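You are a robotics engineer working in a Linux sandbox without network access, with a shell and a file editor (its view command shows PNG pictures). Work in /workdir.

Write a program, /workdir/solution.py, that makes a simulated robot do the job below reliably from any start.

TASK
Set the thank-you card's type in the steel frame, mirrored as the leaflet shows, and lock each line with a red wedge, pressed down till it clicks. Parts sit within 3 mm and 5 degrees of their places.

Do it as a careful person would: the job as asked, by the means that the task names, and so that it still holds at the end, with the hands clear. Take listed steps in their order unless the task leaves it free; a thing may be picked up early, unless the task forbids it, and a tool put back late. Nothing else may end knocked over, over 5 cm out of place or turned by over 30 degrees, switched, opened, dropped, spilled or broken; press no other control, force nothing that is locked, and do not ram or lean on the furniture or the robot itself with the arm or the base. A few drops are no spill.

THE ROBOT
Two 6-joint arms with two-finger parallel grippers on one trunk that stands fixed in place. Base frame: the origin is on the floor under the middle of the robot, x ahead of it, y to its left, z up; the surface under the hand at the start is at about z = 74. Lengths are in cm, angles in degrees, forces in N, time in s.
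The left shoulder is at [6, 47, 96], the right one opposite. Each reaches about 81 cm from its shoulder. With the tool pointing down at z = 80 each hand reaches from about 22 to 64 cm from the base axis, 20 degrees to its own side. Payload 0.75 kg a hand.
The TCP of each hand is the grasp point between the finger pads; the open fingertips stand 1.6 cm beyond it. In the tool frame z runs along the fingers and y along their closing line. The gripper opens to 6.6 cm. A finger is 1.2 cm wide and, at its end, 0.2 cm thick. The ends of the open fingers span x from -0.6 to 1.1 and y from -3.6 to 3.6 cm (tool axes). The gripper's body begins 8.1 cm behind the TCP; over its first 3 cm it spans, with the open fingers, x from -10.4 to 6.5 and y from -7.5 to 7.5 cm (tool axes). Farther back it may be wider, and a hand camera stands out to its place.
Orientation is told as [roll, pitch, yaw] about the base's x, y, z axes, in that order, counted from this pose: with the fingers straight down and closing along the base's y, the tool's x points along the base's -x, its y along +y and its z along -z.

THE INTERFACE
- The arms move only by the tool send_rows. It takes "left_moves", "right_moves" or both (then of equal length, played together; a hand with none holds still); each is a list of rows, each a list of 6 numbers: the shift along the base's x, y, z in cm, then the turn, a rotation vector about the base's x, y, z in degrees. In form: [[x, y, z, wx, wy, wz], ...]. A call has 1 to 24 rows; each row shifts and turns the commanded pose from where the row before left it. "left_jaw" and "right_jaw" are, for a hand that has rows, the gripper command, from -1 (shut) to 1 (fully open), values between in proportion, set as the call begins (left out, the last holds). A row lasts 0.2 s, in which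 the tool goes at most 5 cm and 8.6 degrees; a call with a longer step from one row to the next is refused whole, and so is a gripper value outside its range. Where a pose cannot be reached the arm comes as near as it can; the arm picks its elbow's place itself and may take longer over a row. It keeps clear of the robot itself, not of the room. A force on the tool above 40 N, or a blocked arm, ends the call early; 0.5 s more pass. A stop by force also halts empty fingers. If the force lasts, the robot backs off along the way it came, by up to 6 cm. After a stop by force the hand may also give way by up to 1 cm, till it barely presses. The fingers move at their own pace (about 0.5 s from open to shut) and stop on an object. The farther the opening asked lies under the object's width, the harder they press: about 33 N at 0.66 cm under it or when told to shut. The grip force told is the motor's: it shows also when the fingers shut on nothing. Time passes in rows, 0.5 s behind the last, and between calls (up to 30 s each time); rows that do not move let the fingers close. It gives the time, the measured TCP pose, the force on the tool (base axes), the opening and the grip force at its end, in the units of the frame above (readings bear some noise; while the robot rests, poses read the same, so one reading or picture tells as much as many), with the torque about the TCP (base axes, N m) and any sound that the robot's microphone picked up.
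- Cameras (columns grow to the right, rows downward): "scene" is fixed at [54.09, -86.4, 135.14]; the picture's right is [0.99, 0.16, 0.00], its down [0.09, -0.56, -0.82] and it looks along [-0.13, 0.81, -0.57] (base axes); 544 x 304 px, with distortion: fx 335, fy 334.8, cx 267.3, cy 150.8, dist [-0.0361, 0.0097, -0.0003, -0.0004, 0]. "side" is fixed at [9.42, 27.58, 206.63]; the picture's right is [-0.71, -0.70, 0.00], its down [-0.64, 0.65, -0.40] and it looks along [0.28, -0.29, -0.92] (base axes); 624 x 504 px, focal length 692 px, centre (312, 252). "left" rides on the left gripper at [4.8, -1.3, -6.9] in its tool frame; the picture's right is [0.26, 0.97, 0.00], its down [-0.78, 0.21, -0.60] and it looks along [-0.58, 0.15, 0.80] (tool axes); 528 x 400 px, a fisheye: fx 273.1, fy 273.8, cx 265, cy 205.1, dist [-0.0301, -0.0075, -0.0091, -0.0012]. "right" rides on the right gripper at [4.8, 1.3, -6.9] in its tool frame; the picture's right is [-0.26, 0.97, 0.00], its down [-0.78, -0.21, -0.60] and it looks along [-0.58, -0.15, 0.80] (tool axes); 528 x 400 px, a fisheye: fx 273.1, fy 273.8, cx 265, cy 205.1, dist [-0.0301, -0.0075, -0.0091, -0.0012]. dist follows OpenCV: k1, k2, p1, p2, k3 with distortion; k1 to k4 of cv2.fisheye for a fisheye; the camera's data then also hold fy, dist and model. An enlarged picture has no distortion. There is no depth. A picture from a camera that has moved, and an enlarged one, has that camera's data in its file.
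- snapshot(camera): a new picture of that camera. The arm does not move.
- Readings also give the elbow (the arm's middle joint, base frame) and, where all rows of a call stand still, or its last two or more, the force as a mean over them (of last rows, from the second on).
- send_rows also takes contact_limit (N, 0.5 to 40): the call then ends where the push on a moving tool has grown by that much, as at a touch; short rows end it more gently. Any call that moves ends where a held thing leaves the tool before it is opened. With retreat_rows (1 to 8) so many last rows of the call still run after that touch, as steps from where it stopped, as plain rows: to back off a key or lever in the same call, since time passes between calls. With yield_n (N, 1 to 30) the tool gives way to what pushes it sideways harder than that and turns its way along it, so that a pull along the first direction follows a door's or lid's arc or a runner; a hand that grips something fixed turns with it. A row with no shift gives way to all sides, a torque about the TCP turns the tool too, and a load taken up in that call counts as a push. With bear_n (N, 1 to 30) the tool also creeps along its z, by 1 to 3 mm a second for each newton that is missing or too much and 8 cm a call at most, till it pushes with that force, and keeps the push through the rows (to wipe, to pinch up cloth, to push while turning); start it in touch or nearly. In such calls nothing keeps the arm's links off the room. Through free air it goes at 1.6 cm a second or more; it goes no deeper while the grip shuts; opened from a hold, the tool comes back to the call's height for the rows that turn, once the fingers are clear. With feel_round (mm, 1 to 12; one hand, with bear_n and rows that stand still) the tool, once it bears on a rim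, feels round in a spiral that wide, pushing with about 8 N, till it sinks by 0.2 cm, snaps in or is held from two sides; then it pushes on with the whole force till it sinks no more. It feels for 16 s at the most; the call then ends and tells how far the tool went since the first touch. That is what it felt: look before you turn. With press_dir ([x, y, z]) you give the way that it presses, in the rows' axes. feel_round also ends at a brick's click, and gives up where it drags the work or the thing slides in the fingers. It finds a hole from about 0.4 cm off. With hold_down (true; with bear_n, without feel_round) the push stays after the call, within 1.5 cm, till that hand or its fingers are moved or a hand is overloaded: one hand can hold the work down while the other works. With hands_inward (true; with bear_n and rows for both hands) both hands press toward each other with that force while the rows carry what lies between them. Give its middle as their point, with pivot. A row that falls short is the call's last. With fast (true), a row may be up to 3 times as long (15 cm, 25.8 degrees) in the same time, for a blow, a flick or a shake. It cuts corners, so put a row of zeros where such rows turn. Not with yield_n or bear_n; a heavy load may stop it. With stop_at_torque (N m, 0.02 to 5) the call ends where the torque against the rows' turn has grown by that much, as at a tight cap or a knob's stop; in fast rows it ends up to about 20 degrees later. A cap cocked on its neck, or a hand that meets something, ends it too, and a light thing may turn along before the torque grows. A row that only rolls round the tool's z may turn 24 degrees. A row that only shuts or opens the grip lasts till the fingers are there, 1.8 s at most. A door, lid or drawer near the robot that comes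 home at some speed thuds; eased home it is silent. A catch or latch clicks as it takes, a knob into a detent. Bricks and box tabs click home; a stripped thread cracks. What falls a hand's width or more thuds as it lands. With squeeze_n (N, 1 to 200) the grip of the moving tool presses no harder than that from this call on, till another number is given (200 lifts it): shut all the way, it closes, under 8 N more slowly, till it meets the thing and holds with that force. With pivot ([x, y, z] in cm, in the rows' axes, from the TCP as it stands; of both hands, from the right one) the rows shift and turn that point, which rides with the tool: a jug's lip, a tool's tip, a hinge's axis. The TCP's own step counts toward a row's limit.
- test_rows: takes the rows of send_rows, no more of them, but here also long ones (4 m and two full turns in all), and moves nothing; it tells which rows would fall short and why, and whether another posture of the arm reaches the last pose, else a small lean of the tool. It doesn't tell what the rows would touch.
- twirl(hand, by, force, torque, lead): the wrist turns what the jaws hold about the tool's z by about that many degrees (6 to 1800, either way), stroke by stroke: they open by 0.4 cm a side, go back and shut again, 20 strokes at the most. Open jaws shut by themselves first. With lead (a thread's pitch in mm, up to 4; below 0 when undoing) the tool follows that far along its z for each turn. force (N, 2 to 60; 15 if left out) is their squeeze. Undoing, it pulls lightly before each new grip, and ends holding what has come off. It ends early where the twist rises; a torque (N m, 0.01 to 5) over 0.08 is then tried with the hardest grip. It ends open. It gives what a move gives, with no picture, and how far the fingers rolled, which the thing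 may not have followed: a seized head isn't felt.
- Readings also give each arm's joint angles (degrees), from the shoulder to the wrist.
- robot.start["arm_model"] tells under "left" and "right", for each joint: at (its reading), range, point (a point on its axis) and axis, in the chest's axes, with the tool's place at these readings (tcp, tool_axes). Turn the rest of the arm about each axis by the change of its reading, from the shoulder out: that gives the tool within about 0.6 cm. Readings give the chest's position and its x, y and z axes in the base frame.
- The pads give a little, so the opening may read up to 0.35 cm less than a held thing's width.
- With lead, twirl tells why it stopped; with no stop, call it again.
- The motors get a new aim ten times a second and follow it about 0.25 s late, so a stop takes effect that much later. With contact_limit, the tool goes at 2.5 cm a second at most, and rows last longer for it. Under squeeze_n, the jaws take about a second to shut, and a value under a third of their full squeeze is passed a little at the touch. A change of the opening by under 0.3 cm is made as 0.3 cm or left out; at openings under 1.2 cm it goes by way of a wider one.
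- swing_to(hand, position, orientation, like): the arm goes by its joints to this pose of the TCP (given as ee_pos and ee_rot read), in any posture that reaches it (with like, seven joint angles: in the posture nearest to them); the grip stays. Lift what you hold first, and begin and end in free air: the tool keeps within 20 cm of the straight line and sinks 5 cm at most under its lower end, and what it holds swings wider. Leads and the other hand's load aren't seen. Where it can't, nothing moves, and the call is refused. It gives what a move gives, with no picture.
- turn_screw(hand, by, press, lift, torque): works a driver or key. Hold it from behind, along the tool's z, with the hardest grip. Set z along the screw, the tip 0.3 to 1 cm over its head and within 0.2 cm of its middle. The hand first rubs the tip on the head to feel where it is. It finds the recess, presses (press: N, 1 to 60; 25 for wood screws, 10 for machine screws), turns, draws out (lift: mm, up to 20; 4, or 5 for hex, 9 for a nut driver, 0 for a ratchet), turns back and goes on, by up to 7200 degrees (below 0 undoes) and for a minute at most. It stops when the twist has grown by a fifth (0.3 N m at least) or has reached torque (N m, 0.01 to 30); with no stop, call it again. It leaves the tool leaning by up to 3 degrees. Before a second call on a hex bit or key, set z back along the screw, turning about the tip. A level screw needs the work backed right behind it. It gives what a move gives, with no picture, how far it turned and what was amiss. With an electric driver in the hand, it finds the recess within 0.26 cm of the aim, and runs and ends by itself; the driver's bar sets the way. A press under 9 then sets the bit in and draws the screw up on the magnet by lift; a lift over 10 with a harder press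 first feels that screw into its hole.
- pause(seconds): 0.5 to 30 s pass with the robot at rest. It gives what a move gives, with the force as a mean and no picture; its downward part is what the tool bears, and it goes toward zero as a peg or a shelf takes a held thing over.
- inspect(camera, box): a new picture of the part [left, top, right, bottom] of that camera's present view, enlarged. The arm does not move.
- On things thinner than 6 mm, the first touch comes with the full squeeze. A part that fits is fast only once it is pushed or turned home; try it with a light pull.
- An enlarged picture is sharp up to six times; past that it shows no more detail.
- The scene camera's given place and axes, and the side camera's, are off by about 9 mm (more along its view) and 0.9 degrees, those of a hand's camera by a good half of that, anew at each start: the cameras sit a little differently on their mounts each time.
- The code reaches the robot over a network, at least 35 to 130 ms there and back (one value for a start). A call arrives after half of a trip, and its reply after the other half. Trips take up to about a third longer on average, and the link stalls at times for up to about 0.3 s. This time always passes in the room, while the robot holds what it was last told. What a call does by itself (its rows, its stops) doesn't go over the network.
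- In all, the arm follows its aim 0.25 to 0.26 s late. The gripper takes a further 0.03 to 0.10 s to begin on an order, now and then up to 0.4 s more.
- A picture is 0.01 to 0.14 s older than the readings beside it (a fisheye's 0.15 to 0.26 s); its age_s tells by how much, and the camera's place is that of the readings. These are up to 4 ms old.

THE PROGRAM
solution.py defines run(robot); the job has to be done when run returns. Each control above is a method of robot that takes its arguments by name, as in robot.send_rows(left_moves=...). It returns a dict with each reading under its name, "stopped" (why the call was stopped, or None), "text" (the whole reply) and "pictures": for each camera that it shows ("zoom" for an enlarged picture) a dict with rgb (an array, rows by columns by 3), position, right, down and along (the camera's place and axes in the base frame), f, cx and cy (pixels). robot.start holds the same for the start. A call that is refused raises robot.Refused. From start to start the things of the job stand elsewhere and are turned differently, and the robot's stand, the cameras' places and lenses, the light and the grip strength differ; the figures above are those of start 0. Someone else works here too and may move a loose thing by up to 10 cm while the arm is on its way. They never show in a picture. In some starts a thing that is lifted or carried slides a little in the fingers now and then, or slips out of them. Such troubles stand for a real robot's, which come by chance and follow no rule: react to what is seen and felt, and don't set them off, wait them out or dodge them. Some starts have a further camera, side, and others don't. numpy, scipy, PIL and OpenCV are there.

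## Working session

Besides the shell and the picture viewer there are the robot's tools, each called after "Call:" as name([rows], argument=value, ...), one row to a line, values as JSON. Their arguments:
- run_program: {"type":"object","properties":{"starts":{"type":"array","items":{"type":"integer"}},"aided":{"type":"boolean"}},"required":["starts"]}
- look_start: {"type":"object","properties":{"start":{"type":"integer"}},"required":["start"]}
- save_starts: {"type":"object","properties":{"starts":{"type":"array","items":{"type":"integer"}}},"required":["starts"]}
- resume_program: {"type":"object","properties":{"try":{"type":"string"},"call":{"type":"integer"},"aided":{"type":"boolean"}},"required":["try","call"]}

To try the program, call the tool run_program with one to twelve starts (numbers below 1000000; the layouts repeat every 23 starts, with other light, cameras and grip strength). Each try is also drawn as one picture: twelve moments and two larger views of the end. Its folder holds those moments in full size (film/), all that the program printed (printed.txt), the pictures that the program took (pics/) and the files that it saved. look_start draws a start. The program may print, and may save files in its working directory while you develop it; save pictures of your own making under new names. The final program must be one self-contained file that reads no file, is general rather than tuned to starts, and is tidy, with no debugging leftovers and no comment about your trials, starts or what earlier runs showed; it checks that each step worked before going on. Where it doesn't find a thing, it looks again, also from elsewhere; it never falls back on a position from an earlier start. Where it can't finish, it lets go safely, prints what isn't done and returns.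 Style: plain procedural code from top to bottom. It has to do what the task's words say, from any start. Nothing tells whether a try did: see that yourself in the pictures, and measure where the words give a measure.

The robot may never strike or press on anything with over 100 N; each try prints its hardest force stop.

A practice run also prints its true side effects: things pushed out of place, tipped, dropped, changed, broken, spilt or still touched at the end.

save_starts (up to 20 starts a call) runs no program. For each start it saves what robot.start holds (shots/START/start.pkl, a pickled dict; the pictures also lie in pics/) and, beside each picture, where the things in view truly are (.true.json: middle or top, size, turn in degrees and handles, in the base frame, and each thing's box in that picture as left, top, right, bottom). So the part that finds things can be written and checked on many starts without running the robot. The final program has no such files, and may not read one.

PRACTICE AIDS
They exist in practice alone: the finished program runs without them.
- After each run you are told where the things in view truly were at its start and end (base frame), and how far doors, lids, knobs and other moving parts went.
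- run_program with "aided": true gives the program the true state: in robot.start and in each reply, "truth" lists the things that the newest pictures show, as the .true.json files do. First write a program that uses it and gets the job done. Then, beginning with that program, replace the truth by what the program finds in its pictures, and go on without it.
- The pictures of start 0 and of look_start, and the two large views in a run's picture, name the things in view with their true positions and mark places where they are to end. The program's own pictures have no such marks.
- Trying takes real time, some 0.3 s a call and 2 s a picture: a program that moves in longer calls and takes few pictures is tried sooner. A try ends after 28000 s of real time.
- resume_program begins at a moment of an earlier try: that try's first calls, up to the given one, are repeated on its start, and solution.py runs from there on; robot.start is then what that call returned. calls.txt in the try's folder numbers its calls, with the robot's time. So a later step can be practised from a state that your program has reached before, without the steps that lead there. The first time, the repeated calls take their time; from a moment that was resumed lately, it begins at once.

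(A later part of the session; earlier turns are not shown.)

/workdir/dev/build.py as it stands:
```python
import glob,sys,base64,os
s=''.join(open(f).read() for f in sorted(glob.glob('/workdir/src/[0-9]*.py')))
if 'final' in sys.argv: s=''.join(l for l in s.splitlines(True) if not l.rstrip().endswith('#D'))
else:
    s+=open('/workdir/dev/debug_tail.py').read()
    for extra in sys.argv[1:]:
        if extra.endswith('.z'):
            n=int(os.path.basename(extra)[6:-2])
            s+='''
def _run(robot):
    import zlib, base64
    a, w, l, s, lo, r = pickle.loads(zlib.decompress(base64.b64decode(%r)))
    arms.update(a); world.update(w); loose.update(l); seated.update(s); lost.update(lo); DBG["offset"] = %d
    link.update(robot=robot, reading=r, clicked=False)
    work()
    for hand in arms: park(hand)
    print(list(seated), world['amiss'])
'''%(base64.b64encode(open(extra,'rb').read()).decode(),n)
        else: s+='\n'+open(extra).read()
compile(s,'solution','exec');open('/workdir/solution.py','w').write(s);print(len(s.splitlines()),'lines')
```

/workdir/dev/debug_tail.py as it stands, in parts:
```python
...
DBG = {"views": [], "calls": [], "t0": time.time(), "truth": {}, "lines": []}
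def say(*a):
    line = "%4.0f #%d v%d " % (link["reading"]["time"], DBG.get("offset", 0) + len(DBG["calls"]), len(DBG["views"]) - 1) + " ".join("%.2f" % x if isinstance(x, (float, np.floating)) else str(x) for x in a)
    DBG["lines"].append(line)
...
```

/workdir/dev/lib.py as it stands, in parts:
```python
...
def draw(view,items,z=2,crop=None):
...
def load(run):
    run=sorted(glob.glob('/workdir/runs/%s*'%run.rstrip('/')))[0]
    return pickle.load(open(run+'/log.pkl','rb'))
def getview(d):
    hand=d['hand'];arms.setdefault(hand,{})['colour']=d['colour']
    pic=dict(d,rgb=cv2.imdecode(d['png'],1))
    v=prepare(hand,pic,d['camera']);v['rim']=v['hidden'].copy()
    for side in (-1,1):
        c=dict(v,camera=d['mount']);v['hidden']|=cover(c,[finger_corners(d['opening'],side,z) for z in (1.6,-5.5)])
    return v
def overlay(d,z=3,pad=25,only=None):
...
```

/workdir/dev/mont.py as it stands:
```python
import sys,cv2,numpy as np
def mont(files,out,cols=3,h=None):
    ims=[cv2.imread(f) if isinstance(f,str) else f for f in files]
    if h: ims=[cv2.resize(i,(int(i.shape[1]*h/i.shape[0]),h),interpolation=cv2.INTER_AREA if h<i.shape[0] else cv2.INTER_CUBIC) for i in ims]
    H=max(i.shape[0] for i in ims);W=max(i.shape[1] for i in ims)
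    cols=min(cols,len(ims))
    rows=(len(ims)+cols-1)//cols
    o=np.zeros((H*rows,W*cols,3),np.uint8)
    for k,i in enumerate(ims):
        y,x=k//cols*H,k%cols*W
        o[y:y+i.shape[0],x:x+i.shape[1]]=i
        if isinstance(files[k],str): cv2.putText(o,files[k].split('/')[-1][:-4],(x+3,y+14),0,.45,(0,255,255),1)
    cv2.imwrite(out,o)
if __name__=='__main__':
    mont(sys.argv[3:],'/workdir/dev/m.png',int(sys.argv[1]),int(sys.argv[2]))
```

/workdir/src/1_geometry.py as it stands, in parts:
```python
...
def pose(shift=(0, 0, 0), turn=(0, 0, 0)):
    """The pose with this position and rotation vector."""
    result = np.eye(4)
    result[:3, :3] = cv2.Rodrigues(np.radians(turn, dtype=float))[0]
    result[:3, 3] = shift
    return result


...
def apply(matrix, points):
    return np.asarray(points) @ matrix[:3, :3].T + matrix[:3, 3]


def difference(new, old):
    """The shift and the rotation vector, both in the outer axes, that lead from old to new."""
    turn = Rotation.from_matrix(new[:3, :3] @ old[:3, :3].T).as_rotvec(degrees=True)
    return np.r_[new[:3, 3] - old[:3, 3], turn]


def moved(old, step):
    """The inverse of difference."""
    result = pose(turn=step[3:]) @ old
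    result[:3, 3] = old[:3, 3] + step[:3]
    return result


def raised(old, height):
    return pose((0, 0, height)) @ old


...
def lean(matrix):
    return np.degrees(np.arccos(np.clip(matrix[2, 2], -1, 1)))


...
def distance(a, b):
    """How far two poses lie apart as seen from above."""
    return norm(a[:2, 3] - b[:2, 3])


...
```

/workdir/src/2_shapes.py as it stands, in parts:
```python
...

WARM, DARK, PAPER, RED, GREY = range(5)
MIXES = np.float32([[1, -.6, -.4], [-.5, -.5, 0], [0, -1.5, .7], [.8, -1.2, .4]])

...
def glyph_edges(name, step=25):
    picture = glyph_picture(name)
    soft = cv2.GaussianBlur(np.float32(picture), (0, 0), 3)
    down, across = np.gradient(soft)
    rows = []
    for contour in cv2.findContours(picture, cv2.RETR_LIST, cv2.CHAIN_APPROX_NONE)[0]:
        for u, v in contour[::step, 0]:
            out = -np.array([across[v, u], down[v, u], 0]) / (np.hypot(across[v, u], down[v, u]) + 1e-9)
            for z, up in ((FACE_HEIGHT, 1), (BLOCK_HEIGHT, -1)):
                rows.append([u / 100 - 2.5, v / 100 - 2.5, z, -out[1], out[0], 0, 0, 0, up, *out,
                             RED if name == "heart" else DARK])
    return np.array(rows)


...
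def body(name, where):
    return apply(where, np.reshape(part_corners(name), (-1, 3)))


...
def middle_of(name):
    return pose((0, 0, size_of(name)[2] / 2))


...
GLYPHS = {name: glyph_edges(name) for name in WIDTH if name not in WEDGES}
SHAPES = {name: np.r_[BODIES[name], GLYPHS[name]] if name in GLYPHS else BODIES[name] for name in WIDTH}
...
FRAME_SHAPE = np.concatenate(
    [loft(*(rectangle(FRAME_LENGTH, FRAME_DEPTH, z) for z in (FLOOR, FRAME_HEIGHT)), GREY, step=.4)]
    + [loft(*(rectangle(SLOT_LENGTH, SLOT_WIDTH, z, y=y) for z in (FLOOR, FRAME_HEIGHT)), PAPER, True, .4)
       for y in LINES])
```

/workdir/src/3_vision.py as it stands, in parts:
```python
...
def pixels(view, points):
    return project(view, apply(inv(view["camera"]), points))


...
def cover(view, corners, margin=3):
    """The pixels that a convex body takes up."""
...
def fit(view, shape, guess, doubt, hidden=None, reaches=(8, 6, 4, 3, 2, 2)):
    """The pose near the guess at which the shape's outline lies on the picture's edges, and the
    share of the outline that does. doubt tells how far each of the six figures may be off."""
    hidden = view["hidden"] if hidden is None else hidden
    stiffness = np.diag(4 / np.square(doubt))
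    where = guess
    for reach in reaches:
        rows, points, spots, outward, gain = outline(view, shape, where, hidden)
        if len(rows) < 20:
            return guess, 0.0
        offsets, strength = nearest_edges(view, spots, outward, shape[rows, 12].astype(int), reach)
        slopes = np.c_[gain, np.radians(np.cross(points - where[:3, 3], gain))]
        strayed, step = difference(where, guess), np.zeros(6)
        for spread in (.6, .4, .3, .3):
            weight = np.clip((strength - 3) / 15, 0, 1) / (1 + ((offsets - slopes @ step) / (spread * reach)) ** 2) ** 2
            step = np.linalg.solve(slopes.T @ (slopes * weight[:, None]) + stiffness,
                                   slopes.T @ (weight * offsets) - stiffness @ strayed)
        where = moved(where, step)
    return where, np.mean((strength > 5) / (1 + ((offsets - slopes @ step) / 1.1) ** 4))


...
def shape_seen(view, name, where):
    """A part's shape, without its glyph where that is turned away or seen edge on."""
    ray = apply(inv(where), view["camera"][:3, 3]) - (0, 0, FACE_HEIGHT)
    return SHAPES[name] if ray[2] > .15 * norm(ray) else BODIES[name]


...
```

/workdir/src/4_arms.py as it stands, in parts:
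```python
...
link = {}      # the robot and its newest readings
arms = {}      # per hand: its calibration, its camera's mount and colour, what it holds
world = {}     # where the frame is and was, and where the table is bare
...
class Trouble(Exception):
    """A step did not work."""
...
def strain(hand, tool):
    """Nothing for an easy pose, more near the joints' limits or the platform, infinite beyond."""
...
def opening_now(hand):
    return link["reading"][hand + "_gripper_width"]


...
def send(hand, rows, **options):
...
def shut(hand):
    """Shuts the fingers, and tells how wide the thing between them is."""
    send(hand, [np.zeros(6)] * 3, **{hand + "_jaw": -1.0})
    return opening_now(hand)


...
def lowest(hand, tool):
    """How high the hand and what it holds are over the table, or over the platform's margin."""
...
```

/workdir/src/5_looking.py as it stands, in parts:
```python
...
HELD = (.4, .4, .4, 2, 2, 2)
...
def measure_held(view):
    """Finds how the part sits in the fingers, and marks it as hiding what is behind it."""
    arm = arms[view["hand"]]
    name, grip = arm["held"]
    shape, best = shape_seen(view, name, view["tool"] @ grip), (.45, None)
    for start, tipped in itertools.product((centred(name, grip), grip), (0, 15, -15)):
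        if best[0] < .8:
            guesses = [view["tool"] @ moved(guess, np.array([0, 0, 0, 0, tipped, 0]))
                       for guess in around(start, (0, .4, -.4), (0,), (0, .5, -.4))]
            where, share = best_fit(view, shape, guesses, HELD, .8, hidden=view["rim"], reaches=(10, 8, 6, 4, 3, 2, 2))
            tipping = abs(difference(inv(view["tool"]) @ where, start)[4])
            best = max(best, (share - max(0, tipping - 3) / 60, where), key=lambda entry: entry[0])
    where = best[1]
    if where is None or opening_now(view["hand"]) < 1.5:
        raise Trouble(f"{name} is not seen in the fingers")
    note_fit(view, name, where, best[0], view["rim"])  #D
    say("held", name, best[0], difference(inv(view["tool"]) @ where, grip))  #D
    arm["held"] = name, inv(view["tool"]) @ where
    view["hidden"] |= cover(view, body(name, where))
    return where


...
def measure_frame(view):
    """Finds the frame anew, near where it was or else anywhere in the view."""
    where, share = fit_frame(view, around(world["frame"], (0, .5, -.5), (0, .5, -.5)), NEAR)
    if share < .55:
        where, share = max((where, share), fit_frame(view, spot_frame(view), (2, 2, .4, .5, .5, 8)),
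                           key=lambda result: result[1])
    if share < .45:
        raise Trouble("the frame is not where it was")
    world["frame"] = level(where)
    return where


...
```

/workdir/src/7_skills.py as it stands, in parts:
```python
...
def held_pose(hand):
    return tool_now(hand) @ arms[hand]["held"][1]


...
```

```bash
cd /workdir && cat > /tmp/a.py <<'E'
exec(open('/workdir/dev/lib.py').read())
T={'letter h block':'H','letter n block':'N','letter o block':'O','flower block':'flower','locking wedge':'wedge 1'}
best={}
for run in ('019_start17','019_start12','019_start6','019_start15'):
    L=load(run)
    for i,d in enumerate(L['views']):
        if not d.get('frame') is not None or i<16: continue
        for t in d['truth'] or []:
            if t['name'] in T and t['centre'][2]<75.5:
                n=T[t['name']]
                c=[w for k,w in d['loose'].items() if k[:5]==n[:5] and norm(w[:2,3]-t['centre'][:2])<2.5]
                if not c: continue
                w=pose(c[0][:3,3],(0,0,t['yaw']));r=apply(inv(w),d['camera'][:3,3])
                v=dict(d);p=pixels(v,apply(w,[(0,0,1.2)]))[0]
                if not(60<p[0]<468 and 50<p[1]<230): continue
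                for k,ax in enumerate([(0,1,0),(0,-1,0),(1,0,0),(-1,0,0)]):
                    s=(r@ax)/norm(r)/norm(r)
                    if s>best.get((n,k),(0,))[0]: best[n,k]=(s,d['png'],p,norm(r))
ims=[]
for n in T.values():
    for k in range(4):
        if (n,k) not in best: ims.append(np.zeros((100,100,3),np.uint8));continue
        s,png,p,r=best[n,k];im=cv2.imdecode(png,1)[...,::-1];h=int(273*3.2/r)
        ims.append(cv2.resize(cv2.getRectSubPix(np.ascontiguousarray(im),(2*h,2*h),(float(p[0]),float(p[1]))),(200,200),interpolation=cv2.INTER_CUBIC))
mont(ims,'dev/m.png',8,190)
E
python3 /tmp/a.py
```

```text
(no output)
```

View /workdir/dev/m.png

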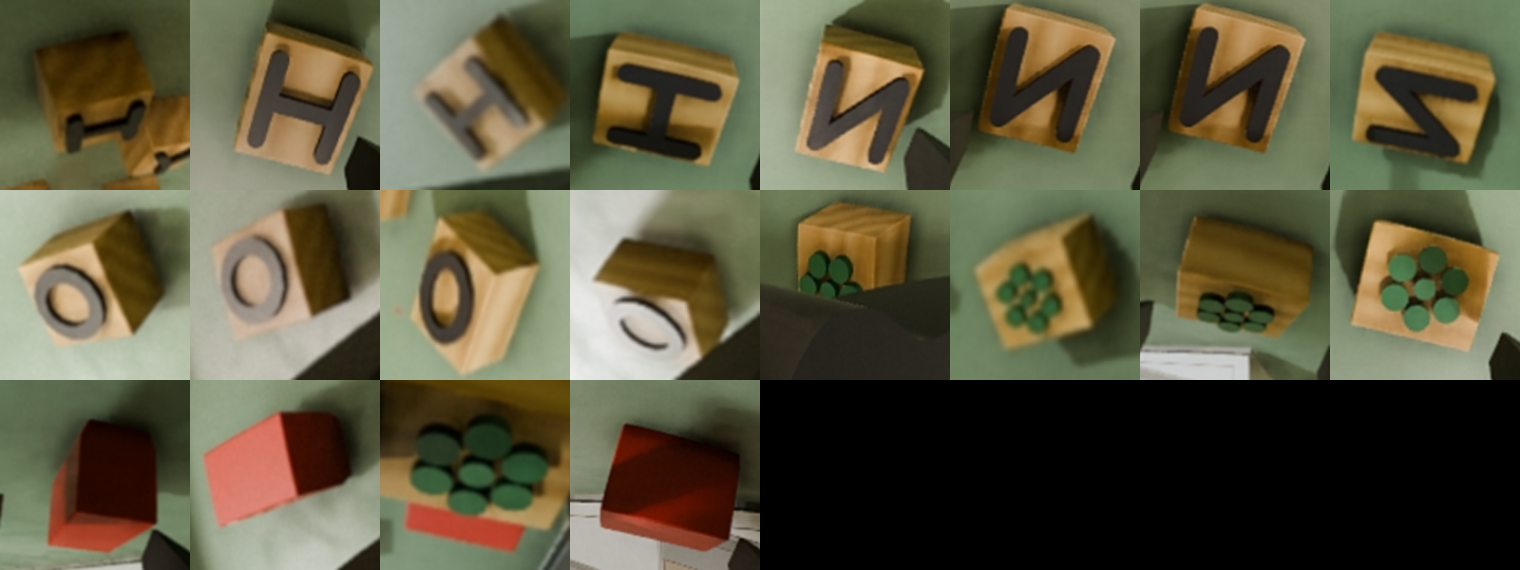

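```bash
cd /workdir && cat > /tmp/a.py <<'E'
exec(open('/workdir/dev/lib.py').read())
V=load('019_start17')['views'];W=load('019_start15')['views']
ims=[overlay(V[i],3,25) for i in (46,68,61)]+[overlay(W[i],3,25) for i in (83,52)]
for i in (76,86):
    print([(f[0],f[2]) for f in W[i]['fits']])
    d=dict(W[i]);v=getview(d);w=[f for f in d['fits'] if f[0]=='frame'][0][1]
    for k,p in d['seated'].items(): v['hidden']|=cover(v,body(k,w@p),5)
    ims.append(draw(v,[(FRAME_SHAPE,w)],2))
ims.append(draw(getview(W[90]),[],2))
mont(ims,'dev/m.png',4,330)
for vs,i in ((V,46),(V,68),(W,83),(W,52)):
    d=vs[i];n,w=d['fits'][0][:2];g=d['tool']@d['held'][1]
    print(i,n,'fit',(w@middle_of(n))[:3,3],'prior',(g@middle_of(n))[:3,3],[(t['centre'],t['tilt']) for t in d['truth'] if t['centre'][2]>77 and t['centre'][2]<82])
    d=vs[i-1];w=d['fits'][0][1];c=(w@middle_of(n))[:3,3]
    print('   before',c,[t['centre'] for t in d['truth'] if norm(t['centre']-c)<3])
E
python3 /tmp/a.py
```

```text
[('heart', np.float64(0.8997639821493677)), ('frame', np.float64(0.5145730365979866)), ('frame', np.float64(0.3193909452214133))]
[('wedge 2', np.float64(0.9338658756346283)), ('frame', np.float64(0.5297410346911311)), ('frame', np.float64(0.16787097641187237))]
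46 A fit [38.08  5.68 78.84] prior [37.23  5.89 79.1 ] [([37.5, 5.8, 78.9], 1)]
   before [ 74.47 -30.6   75.26] [[74.5, -30.9, 75.2]]
68 flower fit [ 41.74 -20.23  79.09] prior [ 41.83 -20.3   79.59] [([42.0, -20.3, 78.9], 5)]
   before [33.25 -8.63 75.53] [[33.7, -8.6, 75.2]]
83 wedge 2 fit [37.39 -5.06 79.84] prior [37.56 -4.36 80.14] [([37.5, -4.2, 80.1], 2)]
   before [63.05  1.08 75.33] [[62.9, 1.3, 75.4]]
52 flower fit [ 37.42 -11.91  78.6 ] prior [ 37.27 -11.79  78.85] [([37.4, -11.9, 78.7], 3)]
   before [61.93  8.01 75.21] [[61.8, 8.2, 75.2]]
```

View /workdir/dev/m.png

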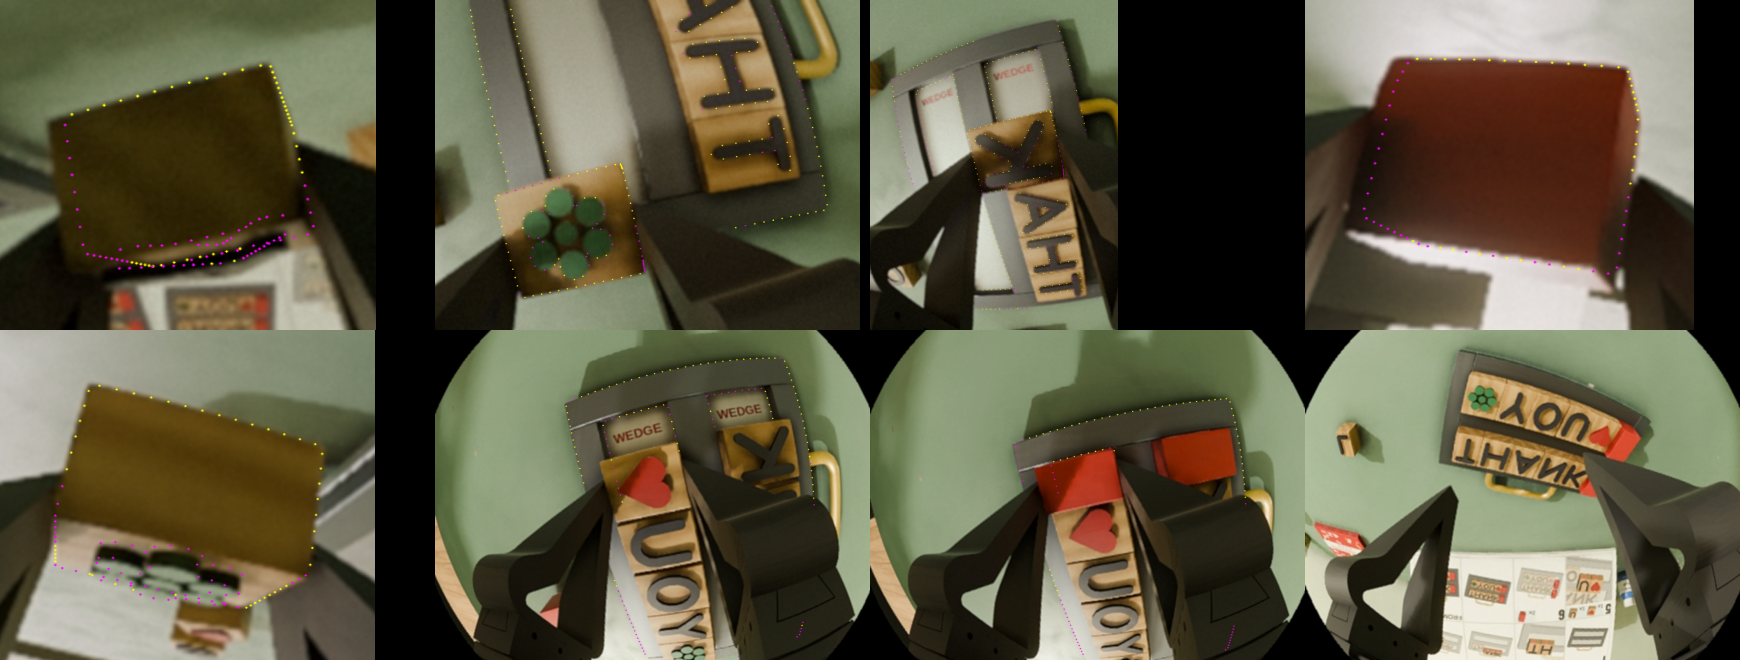

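```bash
cd /workdir && cat > /tmp/a.py <<'E'
exec(open('/workdir/dev/lib.py').read())
import collections
res=collections.defaultdict(list)
alts={'dark':[-.5,-.5,0],'cold':[-1,.6,.4],'avg':[-1,.1,.3],'c2':[-1,.2,.6],'c3':[-1,0,.8]}
for run in ('019_start17','019_start15','019_start6','017_start4','017_start13'):
    for d in load(run)['views']:
        fs=[f for f in d['fits'] if f[0] in GLYPHS and f[0]!='heart' and f[2]>.4]
        if not fs: continue
        v=getview(d);n,w,s,hid=fs[0];hid=np.unpackbits(hid).reshape(v['hidden'].shape)>0
        ray=apply(inv(w),v['camera'][:3,3])-(0,0,2.3);el=ray[2]/norm(ray)
        for k,m in alts.items():
            v['mixes'][...,1]=cv2.GaussianBlur(v['rgb']@np.float32(m),(0,0),.7)
            w2,s2=fit(v,SHAPES[n],w,HELD,hidden=hid,reaches=(4,3,2,2))
            res[k,'flower' if n=='flower' else 'letter','steep' if el>.35 else 'graze'].append(s2)
for k in sorted(res,key=lambda k:k[::-1]): a=np.array(res[k]);print(k,len(a),np.percentile(a,[0,5,25,50]))
E
python3 /tmp/a.py
```

```text
('avg', 'flower', 'graze') 1 [0.5 0.5 0.5 0.5]
('c2', 'flower', 'graze') 1 [0.44 0.44 0.44 0.44]
('c3', 'flower', 'graze') 1 [0.44 0.44 0.44 0.44]
('cold', 'flower', 'graze') 1 [0.45 0.45 0.45 0.45]
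('dark', 'flower', 'graze') 1 [0.49 0.49 0.49 0.49]
('avg', 'letter', 'graze') 5 [0.37 0.43 0.65 0.78]
('c2', 'letter', 'graze') 5 [0.38 0.42 0.6  0.78]
('c3', 'letter', 'graze') 5 [0.38 0.43 0.62 0.78]
('cold', 'letter', 'graze') 5 [0.37 0.41 0.54 0.67]
('dark', 'letter', 'graze') 5 [0.37 0.43 0.67 0.78]
('avg', 'flower', 'steep') 24 [0.63 0.7  0.77 0.84]
('c2', 'flower', 'steep') 24 [0.63 0.72 0.79 0.83]
('c3', 'flower', 'steep') 24 [0.63 0.73 0.78 0.84]
('cold', 'flower', 'steep') 24 [0.66 0.76 0.78 0.83]
('dark', 'flower', 'steep') 24 [0.55 0.61 0.7  0.77]
('avg', 'letter', 'steep') 174 [0.63 0.69 0.78 0.85]
('c2', 'letter', 'steep') 174 [0.64 0.71 0.8  0.86]
('c3', 'letter', 'steep') 174 [0.64 0.71 0.8  0.86]
('cold', 'letter', 'steep') 174 [0.63 0.7  0.8  0.86]
('dark', 'letter', 'steep') 174 [0.56 0.66 0.75 0.83]
```

```bash
cd /workdir && python3 - <<'E'
def sub(f,a,b,n=1):
    s=open('/workdir/src/'+f).read();assert s.count(a)>=1,(f,a);open('/workdir/src/'+f,'w').write(s.replace(a,b,n))
sub('2_shapes.py','''WARM, DARK, PAPER, RED, GREY = range(5)
MIXES = np.float32([[1, -.6, -.4], [-.5, -.5, 0], [0, -1.5, .7], [.8, -1.2, .4]])''','''WARM, COOL, DARK, PAPER, RED, GREY = range(6)
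MIXES = np.float32([[1, -.6, -.4], [-1, .2, .6], [-.5, -.5, 0], [0, -1.5, .7], [.8, -1.2, .4]])''')
sub('2_shapes.py','RED if name == "heart" else DARK','RED if name == "heart" else COOL')
sub('3_vision.py','if len(rows) < 20:','if len(rows) < 14:')
sub('3_vision.py','ray[2] > .15 * norm(ray)','ray[2] > .25 * norm(ray)')
sub('5_looking.py','''            tipping = abs(difference(inv(view["tool"]) @ where, start)[4])
            best = max(best, (share - max(0, tipping - 3) / 60, where), key=lambda entry: entry[0])''','''            slid = difference(inv(view["tool"]) @ where, start)
            share -= max(0, norm(slid[:3]) - .25) / 5 + max(0, abs(slid[4]) - 3) / 60
            best = max(best, (share, where), key=lambda entry: entry[0])''')
sub('5_looking.py','(.45, None)','(.5, None)')
sub('5_looking.py','''    if share < .55:
        where, share = max''','''    if share < .5:
        where, share = max''')
sub('5_looking.py','''    if share < .45:
        raise Trouble("the frame is not''','''    if share < .4:
        raise Trouble("the frame is not''')
E
cat > dev/x_drop.py <<'E'
# test only: lets go of carried parts in awkward ways
_travel = travel
DROP = {"rng": None, "done": set()}
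def travel(hand, goal, **options):
    held = arms[hand]["held"]
    if DROP["rng"] is None: DROP["rng"] = np.random.default_rng(int(abs(link["robot"].start["left_ee_pos"][1]) * 1000))
    rng = DROP["rng"]
    if held and "dock" in world and held[0] not in DROP["done"] and distance(world["frame"], world["dock"]) < 2 and rng.random() < .7:
        name, grip = held
        DROP["done"].add(name)
        kind = rng.choice(KINDS)
        start = held_pose(hand); end = goal @ grip
        for _ in range(60):
            if kind == "hover": tool = goal; break
            share = rng.uniform(.15, .95)
            where = moved(start, difference(end, start) * np.r_[share, share, 0, 0, 0, share])
            tool = where @ inv(grip)
            if kind == "tilt":
                m = where @ middle_of(name)
                tool = moved(m, np.r_[0, 0, 0, tool[:3, 1] * rng.choice([-1, 1]) * rng.uniform(45, 85)]) @ inv(m) @ tool
            tool = raised(tool, max(0, rng.uniform(4.8, 6.5) - lowest(hand, tool)))
            if strain(hand, tool) < 2: break
        _travel(hand, tool, **options)
        send(hand, [np.zeros(6)] * 3, **{hand + "_jaw": float(2 * (opening_now(hand) + 1.2) / 6.6 - 1)})
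        shut(hand)
        say("DROPPED", name, kind, held_pose(hand)[:3, 3])
        raise Trouble("injected drop")
    _travel(hand, goal, **options)
KINDS = ["hover", "level", "tilt", "tilt"]
_locate = locate
def locate(name):
    had = name in loose
    where = _locate(name)
    if not had:
        c = (where @ middle_of(name))[:3, 3]
        ts = sorted(DBG["seen"] or [], key=lambda t: norm(t["centre"] - c))
        if ts: say("FOUND", name, c, "lean", lean(where), "truth", ts[0]["name"], ts[0]["centre"], ts[0].get("tilt"))
    return where
E
python3 dev/build.py dev/x_drop.py
```

```text
1701 lines
```

Call:
run_program(starts=[7,10,11,16], aided=true)

```text
start 7: the program ran to its end; ended at 1639 s after 950 calls; force stops 0; side effects: none; picture: runs/020_start7/film.png
truly, at the start (base frame, cm): letter t block middle [43.9, -22.1, 75.2], turned -111.0 degrees; letter h block middle [43.0, 5.5, 75.2], turned 87.0 degrees; letter a block middle [61.1, -38.1, 75.2], turned -66.0 degrees; letter n block middle [49.6, 24.5, 75.2], turned 36.0 degrees; letter k block middle [62.4, -24.8, 75.2], turned -81.0 degrees; flower block middle [56.6, 19.1, 75.2], turned 169.0 degrees; letter y block middle [47.0, 15.4, 75.2], turned 109.0 degrees; letter o block middle [49.6, -25.3, 75.2], turned -91.0 degrees; letter u block middle [57.4, 12.9, 75.2], turned -110.0 degrees; heart block middle [35.5, -32.5, 75.2], turned -82.0 degrees; locking wedge middle [38.5, -13.7, 75.4], turned -62.0 degrees; locking wedge middle [63.0, 14.6, 75.4], turned -11.0 degrees; printing frame middle [54.5, -5.0, 74.8], turned -90.0 degrees; letter l block middle [56.5, -29.0, 75.2], turned -85.0 degrees; letter e block middle [56.5, 26.5, 75.2], turned 82.0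 degrees
truly, at the end (base frame, cm): letter t block middle [54.1, -13.7, 75.8], turned -91.0 degrees; letter h block middle [54.1, -10.9, 75.8], turned -91.0 degrees; letter a block middle [54.2, -7.8, 75.8], turned -91.0 degrees; letter n block middle [54.3, -4.8, 75.8], turned -91.0 degrees; letter k block middle [54.3, -2.0, 75.8], turned -91.0 degrees; flower block middle [48.4, -13.3, 75.8], turned -91.0 degrees; letter y block middle [48.5, -10.4, 75.8], turned -91.0 degrees; letter o block middle [48.5, -7.6, 75.8], turned -91.0 degrees; letter u block middle [48.6, -4.7, 75.8], turned -91.0 degrees; heart block middle [48.7, -1.9, 75.8], turned -91.0 degrees; locking wedge middle [54.4, 0.7, 76.0], turned -91.0 degrees; locking wedge middle [48.8, 0.8, 76.0], turned -92.0 degrees; letter l block middle [56.5, -29.0, 75.2], turned -85.0 degrees; letter e block middle [56.5, 26.5, 75.2], turned 82.0 degrees; paper pad middle [59.0, 49.0, 74.6], turned -95.0 degrees; ink case middle [52.0, -60.0, 74.9], turned -82.0 degrees
Trouble: injected drop.
Trouble: injected drop.
Trouble: injected drop.
Trouble: injected drop.
Trouble: injected drop.
Trouble: injected drop.
Trouble: injected drop.
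Trouble: injected drop.
Trouble: injected drop.
The type is set and both lines are locked.
calls 950 views 162 real 1066 sim 1638.7 troubles 9

start 10: the program ran to its end; ended at 1922 s after 1075 calls; force stops 0; side effects: none; picture: runs/020_start10/film.png
truly, at the start (base frame, cm): letter t block middle [56.4, -19.0, 75.2], turned -87.0 degrees; letter h block middle [39.4, 11.8, 75.2], turned 50.0 degrees; letter a block middle [56.1, -39.8, 75.2], turned -132.0 degrees; letter n block middle [47.7, 21.1, 75.2], turned -8.0 degrees; letter k block middle [63.3, -22.3, 75.2], turned -100.0 degrees; flower block middle [55.4, 19.6, 75.2], turned -151.0 degrees; letter y block middle [49.7, 10.8, 75.2], turned 89.0 degrees; letter o block middle [42.7, -19.1, 75.2], turned -88.0 degrees; letter u block middle [58.1, 10.9, 75.2], turned -74.0 degrees; heart block middle [44.6, -28.6, 75.2], turned -107.0 degrees; locking wedge middle [39.3, -11.1, 75.4], turned -115.0 degrees; locking wedge middle [66.8, 11.2, 75.4], turned 3.0 degrees; printing frame middle [54.5, -5.0, 74.8], turned -90.0 degrees; letter e block middle [56.5, 26.5, 75.2], turned 82.0 degrees; letter l block middle [56.5, -29.0, 75.2], turned -85.0 degrees
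truly, at the end (base frame, cm): letter t block middle [53.0, -13.2, 75.8], turned -89.0 degrees; letter h block middle [53.0, -10.4, 75.8], turned -89.0 degrees; letter a block middle [52.9, -7.4, 75.8], turned -89.0 degrees; letter n block middle [52.9, -4.4, 75.8], turned 91.0 degrees; letter k block middle [52.8, -1.5, 75.8], turned -89.0 degrees; flower block middle [47.3, -13.0, 75.8], turned 91.0 degrees; letter y block middle [47.3, -10.1, 75.8], turned -89.0 degrees; letter o block middle [47.2, -7.3, 75.8], turned 91.0 degrees; letter u block middle [47.2, -4.5, 75.8], turned -89.0 degrees; heart block middle [47.2, -1.6, 75.8], turned -89.0 degrees; locking wedge middle [52.8, 1.2, 76.0], turned -90.0 degrees; locking wedge middle [47.2, 1.1, 76.0], turned 91.0 degrees; letter l block middle [56.5, -29.0, 75.2], turned -85.0 degrees; letter e block middle [56.5, 26.5, 75.2], turned 82.0 degrees; paper pad middle [59.0, 49.0, 74.6], turned -95.0 degrees; ink case middle [52.0, -60.0, 74.9], turned -82.0 degrees
Trouble: injected drop.
Trouble: the fingers did not get down beside H.
Trouble: injected drop.
Trouble: injected drop.
Trouble: injected drop.
Trouble: injected drop.
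Trouble: injected drop.
Trouble: injected drop.
Trouble: injected drop.
Trouble: injected drop.
The type is set and both lines are locked.
calls 1075 views 188 real 1239 sim 1922.3 troubles 10

start 11: the program ran to its end; ended at 1736 s after 999 calls; force stops 0; side effects: none; picture: runs/020_start11/film.png
truly, at the start (base frame, cm): letter t block middle [55.1, -19.4, 75.2], turned -64.0 degrees; letter h block middle [56.6, 18.2, 75.2], turned 83.0 degrees; letter a block middle [66.2, -39.0, 75.2], turned -110.0 degrees; letter n block middle [41.5, 13.3, 75.2], turned -23.0 degrees; letter k block middle [62.5, -22.8, 75.2], turned -86.0 degrees; flower block middle [63.3, 21.8, 75.2], turned 163.0 degrees; letter y block middle [37.6, 5.3, 75.2], turned 56.0 degrees; letter o block middle [46.9, -26.6, 75.2], turned -109.0 degrees; letter u block middle [52.7, 13.1, 75.2], turned -105.0 degrees; heart block middle [49.7, -36.0, 75.2], turned -79.0 degrees; locking wedge middle [44.2, -20.9, 75.4], turned -89.0 degrees; locking wedge middle [61.8, 15.9, 75.4], turned 21.0 degrees; letter l block middle [56.5, -29.0, 75.2], turned -85.0 degrees; ink case middle [52.0, -60.0, 74.9], turned -82.0 degrees; printing frame middle [54.5, -5.0, 74.8], turned -90.0 degrees; ink case middle [64.0, -58.0, 74.9], turned -102.0 degrees
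truly, at the end (base frame, cm): letter t block middle [53.6, -12.9, 75.8], turned -91.0 degrees; letter h block middle [53.7, -10.1, 75.8], turned 89.0 degrees; letter a block middle [53.7, -7.0, 75.8], turned -91.0 degrees; letter n block middle [53.8, -4.0, 75.8], turned 89.0 degrees; letter k block middle [53.9, -1.2, 75.8], turned -91.0 degrees; flower block middle [47.9, -12.5, 75.8], turned 89.0 degrees; letter y block middle [48.0, -9.6, 75.8], turned -91.0 degrees; letter o block middle [48.1, -6.8, 75.8], turned -91.0 degrees; letter u block middle [48.1, -3.9, 75.8], turned -91.0 degrees; heart block middle [48.2, -1.1, 75.8], turned -91.0 degrees; locking wedge middle [54.0, 1.5, 76.0], turned -92.0 degrees; locking wedge middle [48.3, 1.6, 76.0], turned -93.0 degrees; letter l block middle [56.5, -29.0, 75.2], turned -85.0 degrees; letter e block middle [56.5, 26.5, 75.2], turned 82.0 degrees; paper pad middle [59.0, 49.0, 74.6], turned -95.0 degrees; ink case middle [52.0, -60.0, 74.9], turned -82.0 degrees
Trouble: injected drop.
Trouble: injected drop.
Trouble: injected drop.
Trouble: injected drop.
Trouble: injected drop.
Trouble: injected drop.
Trouble: injected drop.
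Trouble: injected drop.
Trouble: injected drop.
Trouble: injected drop.
The type is set and both lines are locked.
calls 999 views 166 real 1117 sim 1736.0 troubles 10

start 16: the program ran to its end; ended at 3572 s after 1826 calls; force stops 0; side effects: none; picture: runs/020_start16/film.png
truly, at the start (base frame, cm): letter t block middle [61.8, -26.0, 75.2], turned -107.0 degrees; letter h block middle [37.2, 8.3, 75.2], turned 81.0 degrees; letter a block middle [62.4, -36.8, 75.2], turned -106.0 degrees; letter n block middle [42.2, 18.0, 75.2], turned -3.0 degrees; letter k block middle [65.9, -16.6, 75.2], turned -88.0 degrees; flower block middle [61.7, 15.4, 75.2], turned 173.0 degrees; letter y block middle [39.3, -2.0, 75.2], turned 57.0 degrees; letter o block middle [38.1, -21.2, 75.2], turned -65.0 degrees; letter u block middle [52.2, 10.5, 75.2], turned -131.0 degrees; heart block middle [54.7, -46.4, 75.2], turned -103.0 degrees; locking wedge middle [46.6, -24.7, 75.4], turned -84.0 degrees; locking wedge middle [62.3, 9.3, 75.4], turned -22.0 degrees; printing frame middle [54.5, -10.0, 74.8], turned -90.0 degrees; letter e block middle [56.5, 21.5, 75.2], turned 82.0 degrees; letter l block middle [56.5, -34.0, 75.2], turned -85.0 degrees
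truly, at the end (base frame, cm): letter t block middle [53.5, -17.6, 75.8], turned -90.0 degrees; letter h block middle [53.5, -14.8, 75.8], turned -90.0 degrees; letter a block middle [80.3, -41.3, 75.5], turned 0.0 degrees; letter n block middle [42.2, 18.0, 75.2], turned -3.0 degrees; letter k block middle [35.7, -1.8, 75.2], turned -90.0 degrees; flower block middle [47.8, -17.4, 75.8], turned -90.0 degrees; letter y block middle [47.8, -14.5, 75.8], turned -90.0 degrees; letter o block middle [47.8, -11.6, 75.8], turned 90.0 degrees; letter u block middle [47.9, -8.8, 75.8], turned -90.0 degrees; heart block middle [47.9, -6.0, 75.8], turned -90.0 degrees; locking wedge middle [35.1, -7.1, 75.4], turned 77.0 degrees; locking wedge middle [35.6, -13.5, 75.1], turned -111.0 degrees; letter l block middle [56.5, -34.0, 75.2], turned -85.0 degrees; paper pad middle [59.0, 44.0, 74.6], turned -95.0 degrees; letter e block middle [56.5, 21.5, 75.2], turned 82.0 degrees; ink case middle [52.0, -65.0, 74.9], turned -82.0 degrees
Trouble: injected drop.
Trouble: injected drop.
Trouble: injected drop.
Trouble: A was not found.
Trouble: A was not found.
Trouble: A was not found.
Trouble: A was not found.
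Trouble: A was not found.
Trouble: injected drop.
Trouble: injected drop.
Trouble: injected drop.
Trouble: the fingers did not get down beside U.
Trouble: injected drop.
Trouble: injected drop.
Trouble: injected drop.
Trouble: wedge 2 is not where it was.
Trouble: wedge 2 is not where it was.
Trouble: wedge 2 is not where it was.
Trouble: wedge 2 is not where it was.
Trouble: wedge 2 is not where it was.
Not done: A, N, K, wedge 1, wedge 2.
calls 1826 views 445 real 2420 sim 3571.9 troubles 20
```

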